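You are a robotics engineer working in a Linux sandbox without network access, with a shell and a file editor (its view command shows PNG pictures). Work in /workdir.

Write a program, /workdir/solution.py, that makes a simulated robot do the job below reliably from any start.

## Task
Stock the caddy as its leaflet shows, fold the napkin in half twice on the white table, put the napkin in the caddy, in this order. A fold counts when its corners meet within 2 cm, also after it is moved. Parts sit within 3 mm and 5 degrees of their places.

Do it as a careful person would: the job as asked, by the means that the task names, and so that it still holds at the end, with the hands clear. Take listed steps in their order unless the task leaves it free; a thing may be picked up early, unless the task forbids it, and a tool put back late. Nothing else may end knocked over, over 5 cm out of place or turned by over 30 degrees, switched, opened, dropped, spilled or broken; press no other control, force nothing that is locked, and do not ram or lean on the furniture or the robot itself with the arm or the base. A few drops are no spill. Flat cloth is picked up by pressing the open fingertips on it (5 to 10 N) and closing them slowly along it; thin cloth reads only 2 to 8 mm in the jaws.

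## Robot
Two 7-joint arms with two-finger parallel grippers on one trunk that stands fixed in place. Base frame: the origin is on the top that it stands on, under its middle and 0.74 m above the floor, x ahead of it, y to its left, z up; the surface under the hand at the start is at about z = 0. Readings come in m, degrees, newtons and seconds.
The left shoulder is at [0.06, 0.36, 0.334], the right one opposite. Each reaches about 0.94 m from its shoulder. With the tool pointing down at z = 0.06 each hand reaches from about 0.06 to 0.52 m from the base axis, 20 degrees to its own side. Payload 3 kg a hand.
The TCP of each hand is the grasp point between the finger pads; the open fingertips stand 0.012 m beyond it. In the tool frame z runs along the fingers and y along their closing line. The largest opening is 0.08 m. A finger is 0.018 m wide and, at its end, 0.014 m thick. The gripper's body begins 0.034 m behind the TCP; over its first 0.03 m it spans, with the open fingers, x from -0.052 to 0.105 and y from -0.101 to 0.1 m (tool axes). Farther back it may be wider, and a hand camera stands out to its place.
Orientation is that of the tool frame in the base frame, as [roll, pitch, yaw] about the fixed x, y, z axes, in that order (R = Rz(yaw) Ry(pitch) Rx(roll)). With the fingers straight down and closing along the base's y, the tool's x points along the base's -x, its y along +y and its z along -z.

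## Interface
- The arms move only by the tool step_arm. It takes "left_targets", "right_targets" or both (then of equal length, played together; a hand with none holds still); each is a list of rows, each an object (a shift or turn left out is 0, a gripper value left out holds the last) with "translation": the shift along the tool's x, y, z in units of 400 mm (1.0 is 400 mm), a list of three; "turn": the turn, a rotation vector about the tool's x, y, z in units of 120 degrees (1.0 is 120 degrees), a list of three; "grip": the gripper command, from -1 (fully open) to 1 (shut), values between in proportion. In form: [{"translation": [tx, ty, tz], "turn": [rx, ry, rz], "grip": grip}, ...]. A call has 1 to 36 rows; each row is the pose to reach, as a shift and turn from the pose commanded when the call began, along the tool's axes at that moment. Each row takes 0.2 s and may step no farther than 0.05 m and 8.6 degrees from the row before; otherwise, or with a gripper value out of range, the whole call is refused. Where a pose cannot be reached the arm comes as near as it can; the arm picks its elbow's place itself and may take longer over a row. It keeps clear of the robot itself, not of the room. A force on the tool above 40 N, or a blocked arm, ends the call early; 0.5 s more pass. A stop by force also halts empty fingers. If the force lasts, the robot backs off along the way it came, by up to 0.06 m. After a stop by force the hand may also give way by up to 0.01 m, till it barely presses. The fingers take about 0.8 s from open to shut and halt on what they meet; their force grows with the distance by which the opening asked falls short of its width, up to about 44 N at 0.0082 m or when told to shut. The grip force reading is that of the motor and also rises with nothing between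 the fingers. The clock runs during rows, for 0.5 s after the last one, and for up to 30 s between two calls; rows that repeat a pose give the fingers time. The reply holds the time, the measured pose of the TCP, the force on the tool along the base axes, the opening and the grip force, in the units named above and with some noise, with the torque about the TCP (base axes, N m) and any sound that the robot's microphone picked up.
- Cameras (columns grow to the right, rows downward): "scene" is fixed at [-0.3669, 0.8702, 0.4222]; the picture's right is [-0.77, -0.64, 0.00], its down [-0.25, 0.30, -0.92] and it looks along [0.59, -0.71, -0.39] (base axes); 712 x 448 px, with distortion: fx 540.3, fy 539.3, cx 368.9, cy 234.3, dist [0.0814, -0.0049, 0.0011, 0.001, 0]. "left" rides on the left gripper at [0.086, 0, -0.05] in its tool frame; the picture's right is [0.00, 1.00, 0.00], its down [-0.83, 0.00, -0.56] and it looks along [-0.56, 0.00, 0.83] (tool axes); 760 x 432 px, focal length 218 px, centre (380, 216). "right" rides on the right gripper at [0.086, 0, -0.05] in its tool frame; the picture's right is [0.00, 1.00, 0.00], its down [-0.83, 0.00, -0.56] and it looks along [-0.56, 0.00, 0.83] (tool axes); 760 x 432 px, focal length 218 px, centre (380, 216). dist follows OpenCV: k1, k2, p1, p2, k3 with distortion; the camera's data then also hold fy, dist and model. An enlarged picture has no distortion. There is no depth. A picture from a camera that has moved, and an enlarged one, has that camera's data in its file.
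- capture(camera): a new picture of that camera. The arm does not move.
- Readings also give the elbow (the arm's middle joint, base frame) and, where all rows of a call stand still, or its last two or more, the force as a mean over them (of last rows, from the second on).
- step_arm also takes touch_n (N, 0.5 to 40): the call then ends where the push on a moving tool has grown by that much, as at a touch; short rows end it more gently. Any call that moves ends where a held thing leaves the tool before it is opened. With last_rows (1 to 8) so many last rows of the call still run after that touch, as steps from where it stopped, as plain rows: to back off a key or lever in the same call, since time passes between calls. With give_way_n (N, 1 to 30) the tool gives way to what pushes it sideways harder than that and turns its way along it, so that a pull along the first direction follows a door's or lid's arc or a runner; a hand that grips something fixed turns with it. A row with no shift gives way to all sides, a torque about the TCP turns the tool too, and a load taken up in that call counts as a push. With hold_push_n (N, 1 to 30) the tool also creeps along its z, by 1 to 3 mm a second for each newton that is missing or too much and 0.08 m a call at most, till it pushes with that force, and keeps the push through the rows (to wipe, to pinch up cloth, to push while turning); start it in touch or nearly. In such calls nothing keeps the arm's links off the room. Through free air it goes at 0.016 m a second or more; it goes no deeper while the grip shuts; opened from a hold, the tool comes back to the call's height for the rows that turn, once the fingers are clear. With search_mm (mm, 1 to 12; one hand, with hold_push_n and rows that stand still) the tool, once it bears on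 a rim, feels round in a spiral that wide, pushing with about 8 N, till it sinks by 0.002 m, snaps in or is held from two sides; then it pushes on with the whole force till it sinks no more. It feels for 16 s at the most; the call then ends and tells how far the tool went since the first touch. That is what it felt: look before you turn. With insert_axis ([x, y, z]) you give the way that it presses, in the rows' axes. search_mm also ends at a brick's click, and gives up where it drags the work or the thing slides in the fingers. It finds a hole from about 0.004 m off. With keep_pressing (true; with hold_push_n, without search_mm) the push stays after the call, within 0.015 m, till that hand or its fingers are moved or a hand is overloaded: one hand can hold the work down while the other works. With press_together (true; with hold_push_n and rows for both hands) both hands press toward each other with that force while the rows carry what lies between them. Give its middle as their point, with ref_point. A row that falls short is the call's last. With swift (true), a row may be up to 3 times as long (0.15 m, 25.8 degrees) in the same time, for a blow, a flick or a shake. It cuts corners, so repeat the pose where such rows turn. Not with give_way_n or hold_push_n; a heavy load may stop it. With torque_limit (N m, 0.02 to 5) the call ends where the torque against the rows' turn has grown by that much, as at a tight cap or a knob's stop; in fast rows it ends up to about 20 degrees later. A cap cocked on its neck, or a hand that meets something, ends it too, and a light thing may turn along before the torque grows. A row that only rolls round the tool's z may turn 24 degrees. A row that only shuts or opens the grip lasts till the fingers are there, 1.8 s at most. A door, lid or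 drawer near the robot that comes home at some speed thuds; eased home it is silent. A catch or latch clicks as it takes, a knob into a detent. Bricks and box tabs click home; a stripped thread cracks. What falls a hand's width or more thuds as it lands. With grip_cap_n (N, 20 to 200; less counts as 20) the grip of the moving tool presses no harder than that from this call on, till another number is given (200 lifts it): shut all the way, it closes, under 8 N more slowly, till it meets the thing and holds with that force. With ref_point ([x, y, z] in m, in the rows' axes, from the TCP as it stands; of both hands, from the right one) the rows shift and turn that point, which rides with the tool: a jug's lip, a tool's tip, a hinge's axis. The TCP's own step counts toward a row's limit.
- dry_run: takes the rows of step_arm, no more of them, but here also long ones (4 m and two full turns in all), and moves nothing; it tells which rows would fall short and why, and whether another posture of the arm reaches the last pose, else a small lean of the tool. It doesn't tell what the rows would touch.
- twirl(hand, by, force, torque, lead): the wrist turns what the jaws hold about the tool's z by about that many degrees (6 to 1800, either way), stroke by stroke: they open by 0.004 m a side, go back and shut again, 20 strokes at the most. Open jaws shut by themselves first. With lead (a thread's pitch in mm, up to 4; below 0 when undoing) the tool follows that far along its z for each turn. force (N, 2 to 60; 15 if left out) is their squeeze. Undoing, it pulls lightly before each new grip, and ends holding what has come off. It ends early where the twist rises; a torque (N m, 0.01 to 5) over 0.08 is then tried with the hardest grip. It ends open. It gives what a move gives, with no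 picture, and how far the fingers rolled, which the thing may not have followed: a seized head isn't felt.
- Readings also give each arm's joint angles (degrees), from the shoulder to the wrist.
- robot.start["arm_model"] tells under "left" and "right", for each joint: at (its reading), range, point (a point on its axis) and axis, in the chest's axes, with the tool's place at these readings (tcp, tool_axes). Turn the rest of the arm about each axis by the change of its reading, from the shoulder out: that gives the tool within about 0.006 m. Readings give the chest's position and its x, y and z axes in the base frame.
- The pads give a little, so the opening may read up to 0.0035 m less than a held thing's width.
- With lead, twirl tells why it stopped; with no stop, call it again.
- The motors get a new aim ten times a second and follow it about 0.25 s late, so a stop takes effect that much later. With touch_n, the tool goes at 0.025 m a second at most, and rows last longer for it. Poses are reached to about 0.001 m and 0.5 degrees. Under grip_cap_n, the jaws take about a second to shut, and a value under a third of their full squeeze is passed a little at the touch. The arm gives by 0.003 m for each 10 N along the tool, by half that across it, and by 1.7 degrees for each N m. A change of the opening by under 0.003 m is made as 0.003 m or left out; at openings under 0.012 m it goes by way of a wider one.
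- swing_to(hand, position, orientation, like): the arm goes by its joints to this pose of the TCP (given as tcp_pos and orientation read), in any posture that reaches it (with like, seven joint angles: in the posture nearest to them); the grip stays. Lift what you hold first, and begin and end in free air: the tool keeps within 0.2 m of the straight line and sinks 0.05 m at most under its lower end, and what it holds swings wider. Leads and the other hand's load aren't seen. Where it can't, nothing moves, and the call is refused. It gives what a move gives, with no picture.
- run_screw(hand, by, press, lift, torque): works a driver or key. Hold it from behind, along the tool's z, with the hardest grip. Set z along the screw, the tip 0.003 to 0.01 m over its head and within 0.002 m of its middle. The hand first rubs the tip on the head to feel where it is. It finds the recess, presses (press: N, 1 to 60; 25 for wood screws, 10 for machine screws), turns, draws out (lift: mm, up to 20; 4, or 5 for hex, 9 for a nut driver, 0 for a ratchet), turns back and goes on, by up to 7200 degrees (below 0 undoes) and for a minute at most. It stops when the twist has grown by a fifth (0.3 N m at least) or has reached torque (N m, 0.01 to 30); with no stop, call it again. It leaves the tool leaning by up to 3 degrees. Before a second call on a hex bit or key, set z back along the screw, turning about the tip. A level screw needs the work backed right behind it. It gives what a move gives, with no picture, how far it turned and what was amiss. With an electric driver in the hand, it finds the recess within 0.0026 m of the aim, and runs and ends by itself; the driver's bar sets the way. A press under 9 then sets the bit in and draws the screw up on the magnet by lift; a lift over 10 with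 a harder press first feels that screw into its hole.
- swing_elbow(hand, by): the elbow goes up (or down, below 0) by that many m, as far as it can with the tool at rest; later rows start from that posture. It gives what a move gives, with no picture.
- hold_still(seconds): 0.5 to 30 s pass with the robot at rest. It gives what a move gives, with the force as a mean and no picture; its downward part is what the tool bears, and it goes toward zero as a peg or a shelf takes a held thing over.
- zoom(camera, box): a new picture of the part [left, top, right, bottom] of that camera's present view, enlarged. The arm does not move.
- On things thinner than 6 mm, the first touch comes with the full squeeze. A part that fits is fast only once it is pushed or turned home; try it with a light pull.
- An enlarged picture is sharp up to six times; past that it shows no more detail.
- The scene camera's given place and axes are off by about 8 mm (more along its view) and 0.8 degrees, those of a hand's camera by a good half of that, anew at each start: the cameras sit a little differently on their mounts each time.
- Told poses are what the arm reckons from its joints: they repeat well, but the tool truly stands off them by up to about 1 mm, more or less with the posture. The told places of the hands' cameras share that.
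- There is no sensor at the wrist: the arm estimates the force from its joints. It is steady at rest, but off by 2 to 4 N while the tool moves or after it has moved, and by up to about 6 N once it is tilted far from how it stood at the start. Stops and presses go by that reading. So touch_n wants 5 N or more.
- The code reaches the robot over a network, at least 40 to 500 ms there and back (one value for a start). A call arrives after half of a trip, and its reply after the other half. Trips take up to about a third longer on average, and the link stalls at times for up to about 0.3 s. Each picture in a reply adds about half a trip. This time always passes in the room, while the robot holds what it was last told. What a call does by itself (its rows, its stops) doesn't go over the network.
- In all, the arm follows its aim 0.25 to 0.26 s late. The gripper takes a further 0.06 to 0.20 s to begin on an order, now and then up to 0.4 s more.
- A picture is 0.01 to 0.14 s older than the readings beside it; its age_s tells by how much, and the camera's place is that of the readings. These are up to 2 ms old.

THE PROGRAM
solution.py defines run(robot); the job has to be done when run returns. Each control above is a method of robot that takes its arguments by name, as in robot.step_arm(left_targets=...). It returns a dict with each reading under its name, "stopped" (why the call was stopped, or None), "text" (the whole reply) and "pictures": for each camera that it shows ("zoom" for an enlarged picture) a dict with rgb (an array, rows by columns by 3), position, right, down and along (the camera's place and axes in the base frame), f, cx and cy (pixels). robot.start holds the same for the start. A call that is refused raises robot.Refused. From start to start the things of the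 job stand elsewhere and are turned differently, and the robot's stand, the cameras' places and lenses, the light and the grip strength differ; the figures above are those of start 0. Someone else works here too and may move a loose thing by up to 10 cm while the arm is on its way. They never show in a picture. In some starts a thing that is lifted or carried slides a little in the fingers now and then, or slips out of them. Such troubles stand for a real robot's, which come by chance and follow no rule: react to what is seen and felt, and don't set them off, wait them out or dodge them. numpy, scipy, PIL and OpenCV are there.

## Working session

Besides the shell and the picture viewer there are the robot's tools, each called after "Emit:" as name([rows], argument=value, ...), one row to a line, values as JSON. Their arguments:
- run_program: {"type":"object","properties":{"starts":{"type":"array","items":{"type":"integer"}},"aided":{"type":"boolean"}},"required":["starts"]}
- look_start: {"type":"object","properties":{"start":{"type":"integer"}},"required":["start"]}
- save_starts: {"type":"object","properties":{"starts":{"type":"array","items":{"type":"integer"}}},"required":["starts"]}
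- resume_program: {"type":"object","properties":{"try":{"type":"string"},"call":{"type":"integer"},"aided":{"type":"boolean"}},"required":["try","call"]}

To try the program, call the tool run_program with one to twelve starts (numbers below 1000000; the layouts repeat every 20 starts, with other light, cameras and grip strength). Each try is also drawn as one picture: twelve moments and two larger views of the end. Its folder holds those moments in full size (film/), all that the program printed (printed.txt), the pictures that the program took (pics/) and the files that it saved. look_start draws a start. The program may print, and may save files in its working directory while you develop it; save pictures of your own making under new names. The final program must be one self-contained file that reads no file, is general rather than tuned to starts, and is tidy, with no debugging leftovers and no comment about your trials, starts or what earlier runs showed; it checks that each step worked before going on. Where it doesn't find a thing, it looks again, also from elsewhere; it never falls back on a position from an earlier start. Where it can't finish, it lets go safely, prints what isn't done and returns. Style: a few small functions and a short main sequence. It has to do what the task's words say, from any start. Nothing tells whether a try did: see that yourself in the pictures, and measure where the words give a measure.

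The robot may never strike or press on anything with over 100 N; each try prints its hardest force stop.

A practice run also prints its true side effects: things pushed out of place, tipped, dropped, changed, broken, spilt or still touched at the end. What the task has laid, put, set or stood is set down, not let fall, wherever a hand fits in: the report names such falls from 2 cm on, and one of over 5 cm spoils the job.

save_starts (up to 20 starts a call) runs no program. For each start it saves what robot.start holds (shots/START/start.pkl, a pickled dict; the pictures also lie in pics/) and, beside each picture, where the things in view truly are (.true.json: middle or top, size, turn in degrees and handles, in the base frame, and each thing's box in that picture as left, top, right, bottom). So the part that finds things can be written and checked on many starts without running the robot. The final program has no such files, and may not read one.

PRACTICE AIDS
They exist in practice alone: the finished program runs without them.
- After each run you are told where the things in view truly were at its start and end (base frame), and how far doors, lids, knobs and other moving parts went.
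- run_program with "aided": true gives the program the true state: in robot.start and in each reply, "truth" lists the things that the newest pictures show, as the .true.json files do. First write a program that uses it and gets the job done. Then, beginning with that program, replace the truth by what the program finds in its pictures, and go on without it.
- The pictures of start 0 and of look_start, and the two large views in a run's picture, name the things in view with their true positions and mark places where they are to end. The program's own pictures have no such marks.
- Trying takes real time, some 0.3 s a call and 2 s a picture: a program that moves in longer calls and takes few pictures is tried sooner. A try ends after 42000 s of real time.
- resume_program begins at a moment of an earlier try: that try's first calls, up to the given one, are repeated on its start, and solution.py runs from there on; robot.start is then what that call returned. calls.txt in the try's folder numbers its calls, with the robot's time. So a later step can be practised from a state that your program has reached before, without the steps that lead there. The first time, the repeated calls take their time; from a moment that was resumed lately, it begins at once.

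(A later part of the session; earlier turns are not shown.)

```bash
cd /workdir && cat src/60_cloth.py
```

```text
# ---------------------------------------------------------------- handling the napkin

# The part of the table that both hands reach, the heading along which they draw the cloth side by side,
# and the bounds that they keep to while they work on it.
BENCH, AHEAD = np.array([0.38, -0.135]), 40
BOUNDS = np.float32([(0.12, -0.2), (0.3, -0.4), (0.78, -0.4), (0.78, -0.06), (0.54, -0.045), (0.54, 0.165), (0.12, 0.165)])
BENCH_AXES = towards(np.array([AHEAD, AHEAD + 90]))
ASIDE = {"left": Pose(0.33, 0.14, 0.25, -45), "right": Pose(0.5, -0.5, 0.24, 0)}
OVERVIEW = Pose(0.51, -0.21, 0.29, 0, 30)
TURNTABLE, STRIP_MIDDLE, STRIP_BEARING = np.array([0.36, -0.175]), np.array([0.42, -0.165]), 135
ANCHOR, LAUNCH, LAUNCH_BEARING = np.array([0.18, -0.04]), np.array([0.41, -0.15]), 72
SKIM, PLEAT, HANG, TAB = 0.019, 0.049, 0.145, 0.043
STRIP, SQUARE = ((0.14, 0.182), (0.29, 0.36), 0.03), ((0.13, 0.2), (0.13, 0.2), 0.03)
OPEN_HAND = hand_points(WIDEST)


def bench(ahead, left):
    return BENCH + (ahead, left) @ BENCH_AXES


def see_napkin(arms):
    arms.swing("right", OVERVIEW)
    return Napkin(Chart(look(arms, BENCH, 0.28, 0), BENCH, 0.3, 0.002))


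def see_tray(arms, caddy):
    """The napkin in or near the tray. The row of holes is left out of the picture, since the sauce is red too."""
    arms.move("right", Pose(*caddy.spot((0.06, 0.02)), 0.25, 0, 30))
    middle = caddy.spot(TRAY_MIDDLE)
    chart = Chart(look(arms, middle, 0.2, TRAY_FLOOR), middle, 0.2, TRAY_FLOOR + 0.004, 0.002)
    return Napkin(chart, caddy.beyond(chart.grid, np.array([0.16, 0.34]), (0.172, 0)) > 0, 0.18)


def eased(arms, hand, grasp):
    """Near its own shoulder an arm cannot press lightly, so the wrist is tipped away from it as far as needed."""
    outward = grasp.spot - arms.links[hand].shoulder
    tilt = 280 * max(0.432 - length(outward), 0) / np.cos(np.radians(grasp.yaw - heading(outward)))
    return grasp._replace(tilt=tilt)


def clear_of_left(arms, grasp):
    """Whether the right hand and forearm would keep off the left hand."""
    left, forearm = arms.pose("left"), np.linspace(arms.links["right"].shoulder, grasp.spot)
    hands = [pose.place + pose.turn.apply(OPEN_HAND) for pose in (left, grasp)]
    return cdist(*hands).min() > 0.05 and length(forearm - left.spot).min() > 0.115


def workable(arms, hand, grasp):
    """Whether the hand has room for a pinch, at a spot where none has just failed."""
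    links = arms.links[hand]
    spots = (grasp.place + grasp.turn.apply(OPEN_HAND))[:, :2]
    return (-14 < grasp.tilt < 37 and length(grasp.spot - links.shoulder) < 0.76
            and abs(wrapped(grasp.yaw - links.middle_yaw(grasp.spot))) < 155
            and all(length(grasp.spot - spot) > 0.05 for spot in arms.failed_spots[-4:])
            and all(cv2.pointPolygonTest(BOUNDS, spot, False) > 0 for spot in spots)
            and (arms.gap("left") > 0.03 or clear_of_left(arms, grasp)))


def first_workable(arms, hand, napkin, grasps):
    grasps = (eased(arms, hand, grasp) for grasp in grasps if napkin.bears(grasp))
    return next((grasp for grasp in grasps if workable(arms, hand, grasp)), None)


def check_hold(arms, hands):
    if not all(0.0011 < arms.gap(hand) < 0.02 for hand in hands):
        raise Trouble("the napkin is not between the fingers")


def shut(arms, hands, rise=0.0):
    """Eases off the table and shuts the jaws. Where the cloth halts them early, they bite again."""
    gap = max(map(arms.gap, hands))
    arms.grip(hands, [gap, gap, gap / 2, 0], rises=rise)
    for wider in (0.004, 0.004, 0.008):
        loose = [hand for hand in hands if arms.now[hand + "_grasp_force"] < 13 or arms.gap(hand) > 0.006]
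        if loose:
            print('   reshut',[(h,arms.gap(h),arms.now[h+'_grasp_force']) for h in loose]) #DEBUG
            arms.grip(loose, [max(map(arms.gap, loose)) + wider])
            arms.grip(loose, [0])
    print('   pinch',*[(h,vu(arms.pose(h).spot),round(arms.pose(h).yaw),round(arms.pose(h).tilt),arms.gap(h),round(arms.now[h+'_grasp_force'])) for h in hands],round(arms.now['time_s'])) #DEBUG
    check_hold(arms, hands)


def straddle(step, gap):
    """The lean that puts the right fingertip so much lower than the left one."""
    return np.degrees(step / (gap + 0.014))


def stroke(arms, hands, widths, push, pinning=(0.0, 0.0), step=0.0):
    """Works the jaws through the widths with the fingertips pressed on the cloth. The pinning finger stays put."""
    gaps = np.r_[[widths[0]] * 4, np.linspace(*widths, int(np.ptp(widths) / 0.0036) + 2)]
    shifts, leans = np.outer(gaps[0] - gaps, pinning) / 2, straddle(step, gaps) - straddle(step, gaps[0])
    down = arms.pose([*hands][-1]).turn.inv().apply(-UP).tolist()
    stopped = arms.grip(hands, gaps, shifts, 0.0, leans, hold_push_n=push, insert_axis=down)["stopped"]
    if stopped and "left the tool" not in stopped:
        raise Trouble(f"a pinch ended early: {stopped}")
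    return stopped


def skimming(grasp):
    """The pose in which the fingertips pass just over cloth that lies at the grasp's height."""
    return grasp.shifted(up=SKIM + abs(grasp.tilt) / 10000)


def gather(arms, grasps, wide, push=8, **options):
    """Pushes up a pleat and takes hold of it."""
    arms.travel({hand: [skimming(grasp)] for hand, grasp in grasps.items()})
    for _ in range(3):
        stopped = stroke(arms, grasps, (wide, 0.013), push, **options)
        wide = max(map(arms.gap, grasps))
        if wide < 0.022:
            break
    shut(arms, grasps, 0.0015 + 0.0003 * push * (not stopped))


def hover(arms, grasps, gap):
    if None in grasps.values():
        raise Trouble("the napkin cannot be handled where it lies")
    for hand, grasp in grasps.items():
        arms.swing(hand, grasp.height(0.13))
    arms.travel({hand: [grasp.height(0.045)] for hand, grasp in grasps.items()}, gap=gap)


def pinch(arms, grasps, **options):
    arms.failed_spots += [grasp.spot for grasp in grasps.values() if grasp]
    hover(arms, grasps, PLEAT)
    gather(arms, grasps, PLEAT, **options)
    arms.failed_spots.clear()


def lift(arms, poses):
    arms.travel({hand: [arms.pose(hand).shifted(up=0.06), pose] for hand, pose in poses.items()}, speed=0.16, ease=3)


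def trail(arms, ends, bearing, steps, **options):
    """Moves the cloth along the bearing by steps that are given as distances behind and above the ends."""
    arms.travel({hand: [end.shifted(-back * towards(bearing), up) for back, up in steps]
                 for hand, end in ends.items()}, **options)
    check_hold(arms, ends)


def lay_halves(arms, ends, bearing, hang=HANG):
    """Lays down cloth that hangs in two halves. A calm, shallow landing keeps their hems from tucking under."""
    trail(arms, ends, bearing, [(hang + 0.09, hang + 0.03)], speed=0.14, ease=3)
    landing = [(hang + 0.08, hang + 0.01), (hang - 0.03, hang - 0.03), (0.02, 0.012), (0, 0)]
    trail(arms, ends, bearing, landing, speed=0.11, ease=3)
    cz(arms,'landed') #DEBUG
    lay_over(arms, SIDE, bearing, 0.05)


def span(arms):
    return length(arms.pose("left").place - arms.pose("right").place)


def abreast(arms, middle, z, bearing, apart):
    """Where both hands get when they move as one, to face the bearing on either side of a spot."""
    turn = wrapped(bearing + 90 - heading(arms.pose("left").spot - arms.pose("right").spot))
    return {hand: Pose(*(middle + side * apart / 2 * towards(bearing + 90)), z, arms.pose(hand).yaw + turn)
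            for hand, side in SIDE.items()}


def lay_taut(arms, z, releasing, shaking=True):
    """Pulls the cloth taut between the hands, swings its lower edge out and draws it towards the robot."""
    aloft = bench(0.085, -0.01), 0.35, AHEAD
    lift(arms, abreast(arms, *aloft, max(span(arms) - 0.015, 0.2)))
    check_hold(arms, SIDE)
    arms.travel({hand: [pose] for hand, pose in abreast(arms, *aloft, 0.44).items()}, speed=0.02, touch_n=7)
    print('   taut %.3f'%span(arms),[round(float(arms.now[h+'_ft_force'][:2]@BENCH_AXES[1])) for h in SIDE]) #DEBUG
    apart = span(arms) - 0.007
    if shaking:
        arms.travel({hand: [pose] + [pose.shifted(up=0.06), pose.shifted(up=-0.06)] * 4 + [pose] * 5
                     for hand, pose in abreast(arms, *aloft, apart - 0.008).items()}, speed=0.7, swift=True)
    slant = np.interp(apart, (0.305, 0.335), (0, 1))
    bearing, hang = AHEAD + 18 * slant, 0.265 - 0.05 * slant
    end = bench(0.11 * slant - 0.115, -0.167 - 0.075 * slant) + apart / 2 * towards(bearing + 90)
    landing = [(hang, hang + 0.04), (hang - 0.04, hang - 0.025), (0.02, 0.012), (0, 0)]
    trail(arms, abreast(arms, end, max(z, 0.022 + 0.03 * slant), bearing, apart), bearing + 180, landing, speed=0.18)
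    lay_over(arms, releasing, bearing + 180, 0.035)
    let_go(arms, releasing)


def lay_over(arms, hands, bearing, sweep):
    """The jaws open, and the rear finger tips the standing pleat over ahead."""
    shifts = np.outer([0.005, 0.015, 0.025, (0.015 + sweep) / 2, sweep], towards(bearing))
    arms.grip(hands, [0.02, 0.04, 0.04, 0.04, 0.04], shifts, [0, 0, 0.002, 0.008, 0.02])


def let_go(arms, hands):
    """Sets down what the hands hold and raises them."""
    holding = [hand for hand in hands if arms.gap(hand) < 0.03]
    astray = {hand: arms.pose(hand) for hand in holding if max(arms.pose(hand)[1:3]) > 0.08}
    with suppress(Trouble):
        arms.travel({hand: [pose._replace(y=min(pose.y, 0.05), z=0.06)] for hand, pose in astray.items()}, speed=0.12)
    if holding:
        arms.grip(holding, [0.04], rises=0.004)
    low = {hand: arms.pose(hand) for hand in hands if arms.pose(hand).z < 0.12}
    outward = np.clip(max([0, *((BENCH - pose.spot) @ BENCH_AXES[0] - 0.05 for pose in low.values())]), 0, 0.08)
    arms.travel({hand: [pose.height(0.05)] for hand, pose in low.items() if pose.z < 0.04})
    with suppress(Trouble):
        arms.travel({hand: [pose.shifted(up=0.04), pose.shifted(outward * BENCH_AXES[0]).height(0.15)]
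                     for hand, pose in low.items()}, gap=WIDEST)


def stand_back(arms):
    """Frees both hands and takes the left one out of the picture."""
    let_go(arms, SIDE)
    way = ASIDE["left"].spot - arms.pose("left").spot
    with suppress(Trouble):
        if span(arms) < 0.2:
            arms.move("left", arms.pose("left").shifted(0.45 * way, 0.03))
    if length(arms.pose("left").place - ASIDE["left"].place) > 0.01:
        arms.swing("left", ASIDE["left"])


def edge_grasps(hand, edges, score):
    """Pinches that close along the outline, the best first."""
    return [Pose(*(edge.spot + 0.015 * towards(edge.inward)), 0, wrapped(edge.inward, -60 * SIDE[hand], 180))
            for edge in sorted(edges, key=score, reverse=True)]


def draw_out(arms, heaped):
    """Trails the cloth over the table from the left hand. A heap first hangs, so that its lowest corner comes last."""
    yaw = AHEAD - 90
    route = [arms.pose("left").height(0.07)]
    if heaped:
        far = Pose(*bench(0.01, -0.165), 0.475, yaw).leaning(AHEAD + 90, 25)
        arms.move("left", route.pop().height(0.13), far.shifted(0.015 * BENCH_AXES[1]))
        arms.move("left", far, speed=0.01)
    route += [Pose(*bench(0.115, 0.22), 0.09, yaw), Pose(*bench(0.135, 0.27), 0.08, yaw - 20)]
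    arms.move("left", *route, speed=0.14)
    check_hold(arms, ["left"])


def corner_grasps(tips, turns=(0, 180)):
    return [Pose(*(tip.spot + depth * towards(tip.inward)), 0, tip.inward + turn) for tip in tips if tip.merit > 0.2
            for depth, turn in product((0.04, 0.052), turns)]


def first_hold(arms, napkin):
    """A corner for the left hand, the leftmost one if the cloth lies open, or else an outlying piece of hem."""
    pull = BENCH_AXES[1] * (0 if napkin.heaped else 3)
    corners = corner_grasps(sorted(napkin.tips(), key=lambda tip: -tip.merit - tip.spot @ pull))
    hems = edge_grasps("left", napkin.edges(), lambda edge: edge.merit + 2 * length(edge.spot - napkin.middle))
    return first_workable(arms, "left", napkin, corners + hems)


def second_hold(arms, napkin):
    """A piece of hem by a corner next to the held one. Near the opposite corner, the halves would hang together."""
    held = arms.pose("left").spot
    farthest = min(length(napkin.outline - held).max() - 0.07, CLOTH)
    corners = [tip.spot for tip in napkin.tips() if tip.merit > 0.3 and 0.22 < length(tip.spot - held) < farthest]

    def score(edge):
        away = length(edge.spot - held)
        by_corner = any(length(edge.spot - corner) < 0.06 for corner in corners)
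        return edge.merit + 0.3 * by_corner - 5 * max(away - farthest, 0.24 - away, 0)

    edges = [edge for edge in napkin.edges() if length(edge.spot - held) > 0.215]
    return first_workable(arms, "right", napkin, edge_grasps("right", edges, score))


def take_second_hold(arms):
    """The right hand tries hems till it has one ply alone."""
    for _ in range(3):
        grasp = second_hold(arms, see_napkin(arms))
        with suppress(Trouble):
            pinch(arms, {"right": grasp})
            if arms.gap("right") < 0.0025:
                return
            arms.failed_spots.append(grasp.spot)
        let_go(arms, ["right"])
    raise Trouble("the right hand finds no bare hem")


def next_corner(arms, napkin):
    """A pinch at the corner where the hem from the left hand's corner ends, if that lies bare."""
    held = arms.pose("left").spot
    tips = sorted(napkin.tips(), key=lambda tip: -heading(tip.spot - held))
    tips = [tip for tip in tips if 0.19 < length(tip.spot - held) < 0.325 and heading(tip.spot - held) > -35]
    return first_workable(arms, "right", napkin, corner_grasps(tips, (180, 0, 135, 225)))


def shake_out(arms, napkin):
    """The left hand keeps a corner. Laid out with any piece of hem, the cloth bares the next corner for the right."""
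    arms.swing("right", ASIDE["right"])
    pinch(arms, {"left": first_hold(arms, napkin)})
    for heaped in (napkin.heaped, True):
        arms.swing("right", ASIDE["right"])
        draw_out(arms, heaped)
        arms.failed_spots.append(arms.pose("left").spot)
        take_second_hold(arms)
        lay_taut(arms, 0.05, ["right"])
        arms.move("left", arms.pose("left").shifted(ANCHOR - arms.pose("left").spot), speed=0.1)
        grasp = next_corner(arms, see_napkin(arms))
        if grasp:
            pinch(arms, {"right": grasp})
            return lay_taut(arms, 0.022, SIDE)
    raise Trouble("no second corner came bare")


def slide(arms, start, end, turn):
    """The left hand presses on the napkin at one spot and slides it to another, turning it on the way."""
    grasp = Pose(*start, 0, -60 - turn / 2)
    arms.swing("right", ASIDE["right"])
    hover(arms, {"left": grasp}, 0.07)
    arms.move("left", skimming(grasp))
    arms.grip(["left"], [0.07] * 5, hold_push_n=8)
    pivot = Pose(*TURNTABLE, arms.pose("left").z, grasp.yaw)
    turned = pivot._replace(yaw=grasp.yaw + turn)
    arms.move("left", pivot, turned, turned.shifted(end - TURNTABLE), speed=0.05, hold_push_n=8)
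    print('   slid',vu(start),vu(end),round(turn)) #DEBUG


def hem_holds(arms, napkin):
    """A pinch for each hand near the ends of a long hem that faces away from the robot, or None."""
    for right, left in napkin.sides():
        bearing, long = heading(left - right), length(left - right)
        if napkin.heaped or not 0.24 < long < 0.36 or abs(wrapped(bearing - AHEAD - 80)) > 40:
            continue
        merit = np.mean([napkin.weave(spot, bearing) for spot in napkin.nearest(np.linspace(right, left, 7)[1:-1])])
        grasps = {}
        for hand, end in (("right", right), ("left", left)):
            spots = napkin.nearest(end - SIDE[hand] * np.arange(0.016, 0.08, 0.004)[:, None] * towards(bearing))
            grasps[hand] = first_workable(arms, hand, napkin, [
                Pose(*(spot + 0.034 * towards(bearing + 90)), 0, bearing - 180) for spot in spots])
        print('   hem',vu(right),vu(left),int(1000*long),round(bearing-130),'%.2f'%merit,[bool(g) for g in grasps.values()]) #DEBUG
        if (merit > 0.25 and all(grasps.values())
                and length(grasps["left"].spot - grasps["right"].spot) > max(0.205, long - 0.08)):
            return grasps
    return None


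def shape(napkin, ahead, across, stray, bearing=AHEAD):
    """The napkin's corners, if it lies as a rectangle with its sides in those ranges, else None."""
    corners = napkin.frame(bearing)
    sides, (least, most) = length(np.roll(corners, -1, 0) - corners), np.transpose([ahead, across] * 2)
    strays = [*length(napkin.nearest(corners) - corners),
              *(abs(cv2.pointPolygonTest(np.float32(corners), spot, True)) for spot in napkin.outline)]
    if (sides>least-0.05).all(): print('   shape',np.round(1000*sides).astype(int).tolist(),np.round(1000*np.array(strays[:4])).astype(int).tolist(),round(1000*max(strays[4:])),'dg',round(1000*float(np.diff(length(corners[:2]-corners[2:]))[0]))) #DEBUG
    return corners if np.all((least < sides) & (sides < most)) and max(strays) < stray else None


def lying(arms, *shaped):
    """Stands back and gives the napkin and its corners, provided that it has that shape."""
    stand_back(arms)
    napkin = see_napkin(arms)
    corners = shape(napkin, *shaped)
    if corners is None:
        raise Trouble("the napkin does not lie straight")
    return napkin, corners


def spread(arms):
    """Shakes the napkin out, then smooths it by its far hem till it lies square. Gives its corners."""
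    smoothed = 0
    for _ in range(12):
        stand_back(arms)
        napkin = see_napkin(arms)
        corners = shape(napkin, (0.278, 0.335), (0.316, 0.342), 0.008 + 0.002 * smoothed)
        if smoothed >= 2 and corners is not None:
            return corners
        grasps = hem_holds(arms, napkin) if smoothed < 5 else None
        if not grasps and not first_hold(arms, napkin):
            break
        with suppress(Trouble):
            if grasps:
                pinch(arms, grasps)
                lay_taut(arms, 0.022, SIDE, shaking=False)
            else:
                smoothed = 0
                shake_out(arms, napkin)
            smoothed += 1
    raise Trouble("the napkin would not lie open")


def crosswise(corners):
    return heading(corners[2:].sum(0) - corners[:2].sum(0))


def fold_first(arms, corners):
    """Lifted by the middles of two opposite hems, the napkin hangs in halves and is laid down so."""
    grasps = {}
    for hand, near, far in (("right", *corners[:2]), ("left", *corners[:1:-1])):
        along, left = towards(heading(far - near) + np.array([0, 90]))
        grasp = Pose(*(far - CLOTH / 2 * along - SIDE[hand] * 0.014 * left), 0, heading(-left))
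        grasps[hand] = eased(arms, hand, grasp)
    pinch(arms, grasps)
    apart = span(arms) + 0.003
    lift(arms, abreast(arms, bench(0.03, -0.025), HANG + 0.05, AHEAD, apart))
    shot(arms,'hang1') #DEBUG
    lay_halves(arms, abreast(arms, bench(-0.072, -0.022), 0.022, AHEAD, apart), AHEAD + 180)


def place_strip(arms, napkin, corners):
    """The inner ply creeps out in the second fold, so the end where it falls short goes to the right."""
    turn = wrapped(STRIP_BEARING - crosswise(corners))
    print('   overhang %.1f'%(napkin.overhang(corners[1], crosswise(corners))*29/6.283)) #DEBUG
    slide(arms, corners.mean(0), STRIP_MIDDLE, turn - 180 * (napkin.overhang(corners[1], crosswise(corners)) < 0))


def brush(arms, starts, way):
    """The fingertips pass close over the cloth, which pushes curls and rucks out over its edge."""
    arms.travel({hand: [arms.pose(hand).shifted(up=0.03), skimming(start).shifted(up=0.04), skimming(start)]
                 for hand, start in starts.items()}, gap=0.014)
    arms.travel({hand: [skimming(start).shifted(way)] for hand, start in starts.items()}, speed=0.08)
    cz(arms,'brushed') #DEBUG


def fold_second(arms, corners):
    """Both hands take the right end by its corners, turn it over, set it down low and brush it flat."""
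    left, along = towards(crosswise(corners)), towards(heading(corners[1] - corners[0]))
    near = Pose(*(corners[0] + 0.022 * along + (TAB - 0.0285) * left), 0, crosswise(corners) - 90, 0, 2)
    grasps = {"right": near, "left": near.shifted(0.125 * along)._replace(tilt=33)}
    runs = {"right": corners[3] - corners[0], "left": corners[2] - corners[1]}
    for hand in grasps:
        arms.swing(hand, grasps[hand].shifted(0.035 * SIDE[hand] * along, 0.115))
    arms.travel({hand: [grasp.height(0.045)] for hand, grasp in grasps.items()}, gap=0.057)
    gather(arms, grasps, 0.057, pinning=left)
    cz(arms,'pinched') #DEBUG
    arc = towards(np.arange(30, 181, 25)) * (-0.5, 1) + (0.5, 0)
    arms.travel({hand: [arms.pose(hand)._replace(z=0.025 + 0.005 * share + 0.1 * rise, lean=0)
                        .shifted(share * (run - 2 * TAB * left)).leaning(crosswise(corners), 16 * min(1, 1.2 * share))
                        for share, rise in arc] for hand, run in runs.items()}, speed=0.12)
    check_hold(arms, SIDE)
    cz(arms,'down') #DEBUG
    arms.grip(SIDE, [0.04])
    arms.travel({hand: [arms.pose(hand).shifted(0.06 * left, 0.006)] for hand in SIDE}, speed=0.1)
    cz(arms,'swept') #DEBUG
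    for _ in range(2):
        brush(arms, {hand: grasps[hand].shifted(run - 0.115 * left, -0.0005) for hand, run in runs.items()}, 0.135 * left)
    arms.travel({hand: [grasps[hand].shifted(run).height(0.07), grasps[hand].shifted(0.9 * run).height(0.15)]
                 for hand, run in runs.items()}, gap=WIDEST)


def stow(arms, corners, caddy):
    """Takes the folded napkin by its second crease and draws it low over the caddy's rim into the tray."""
    yaw = heading(corners[1] - corners[0])
    inward = towards(yaw + 90)
    grasps = {"right": Pose(*(corners[:2].mean(0) + 0.0155 * inward), 0, yaw, 20, straddle(0.002, 0.061))}
    hover(arms, grasps, 0.061)
    gather(arms, grasps, 0.061, pinning=inward, step=0.002)
    gaps(shot(arms,'pinch3')) #DEBUG
    gate = Pose(*caddy.spot(TRAY_MIDDLE + (0, 0.17)), 0.05, caddy.angle - 8, 20)
    inside = Pose(*caddy.spot(TRAY_MIDDLE + (0, -0.02)), 0.05, caddy.angle, 20, -8)
    end = Pose(*caddy.spot(TRAY_MIDDLE + (0, -0.05)), 0.032, caddy.angle, 20, -14)
    arms.move("right", arms.pose("right").height(0.03), gate, speed=0.07)
    check_hold(arms, ["right"])
    arms.move("right", inside, end, speed=0.07)
    lay_over(arms, ["right"], caddy.angle - 90, 0.025)
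    arms.move("right", arms.pose("right").shifted(up=0.05), end.height(0.2))


def fetch(arms, caddy):
    """The right hand brings the napkin to the bench from in or near the caddy."""
    napkin, standing = see_tray(arms, caddy), {part: caddy.seat(part) for part in PARTS}
    depths = ndimage.distance_transform_edt(napkin.mask)[napkin.mask]
    for spot, yaw in product(napkin.spots[np.argsort(-depths)[::25]], (0, -25)):
        grasp = eased(arms, "right", Pose(*spot, TRAY_FLOOR * (caddy.beyond(spot) < 0), yaw))
        if grasp.tilt < 36 and clearance(grasp.shifted(up=0.014), OPEN_HAND, caddy, standing) > 0.003:
            break
    else:
        raise Trouble("the napkin cannot be handled where it lies")
    arms.move("right", grasp.height(0.25), grasp.height(0.05), gap=PLEAT)
    gather(arms, {"right": grasp}, PLEAT)
    arms.move("right", grasp.height(0.33), Pose(*BENCH, 0.3, 0), Pose(*bench(0, 0.03), 0.05, 0), speed=0.14)
```

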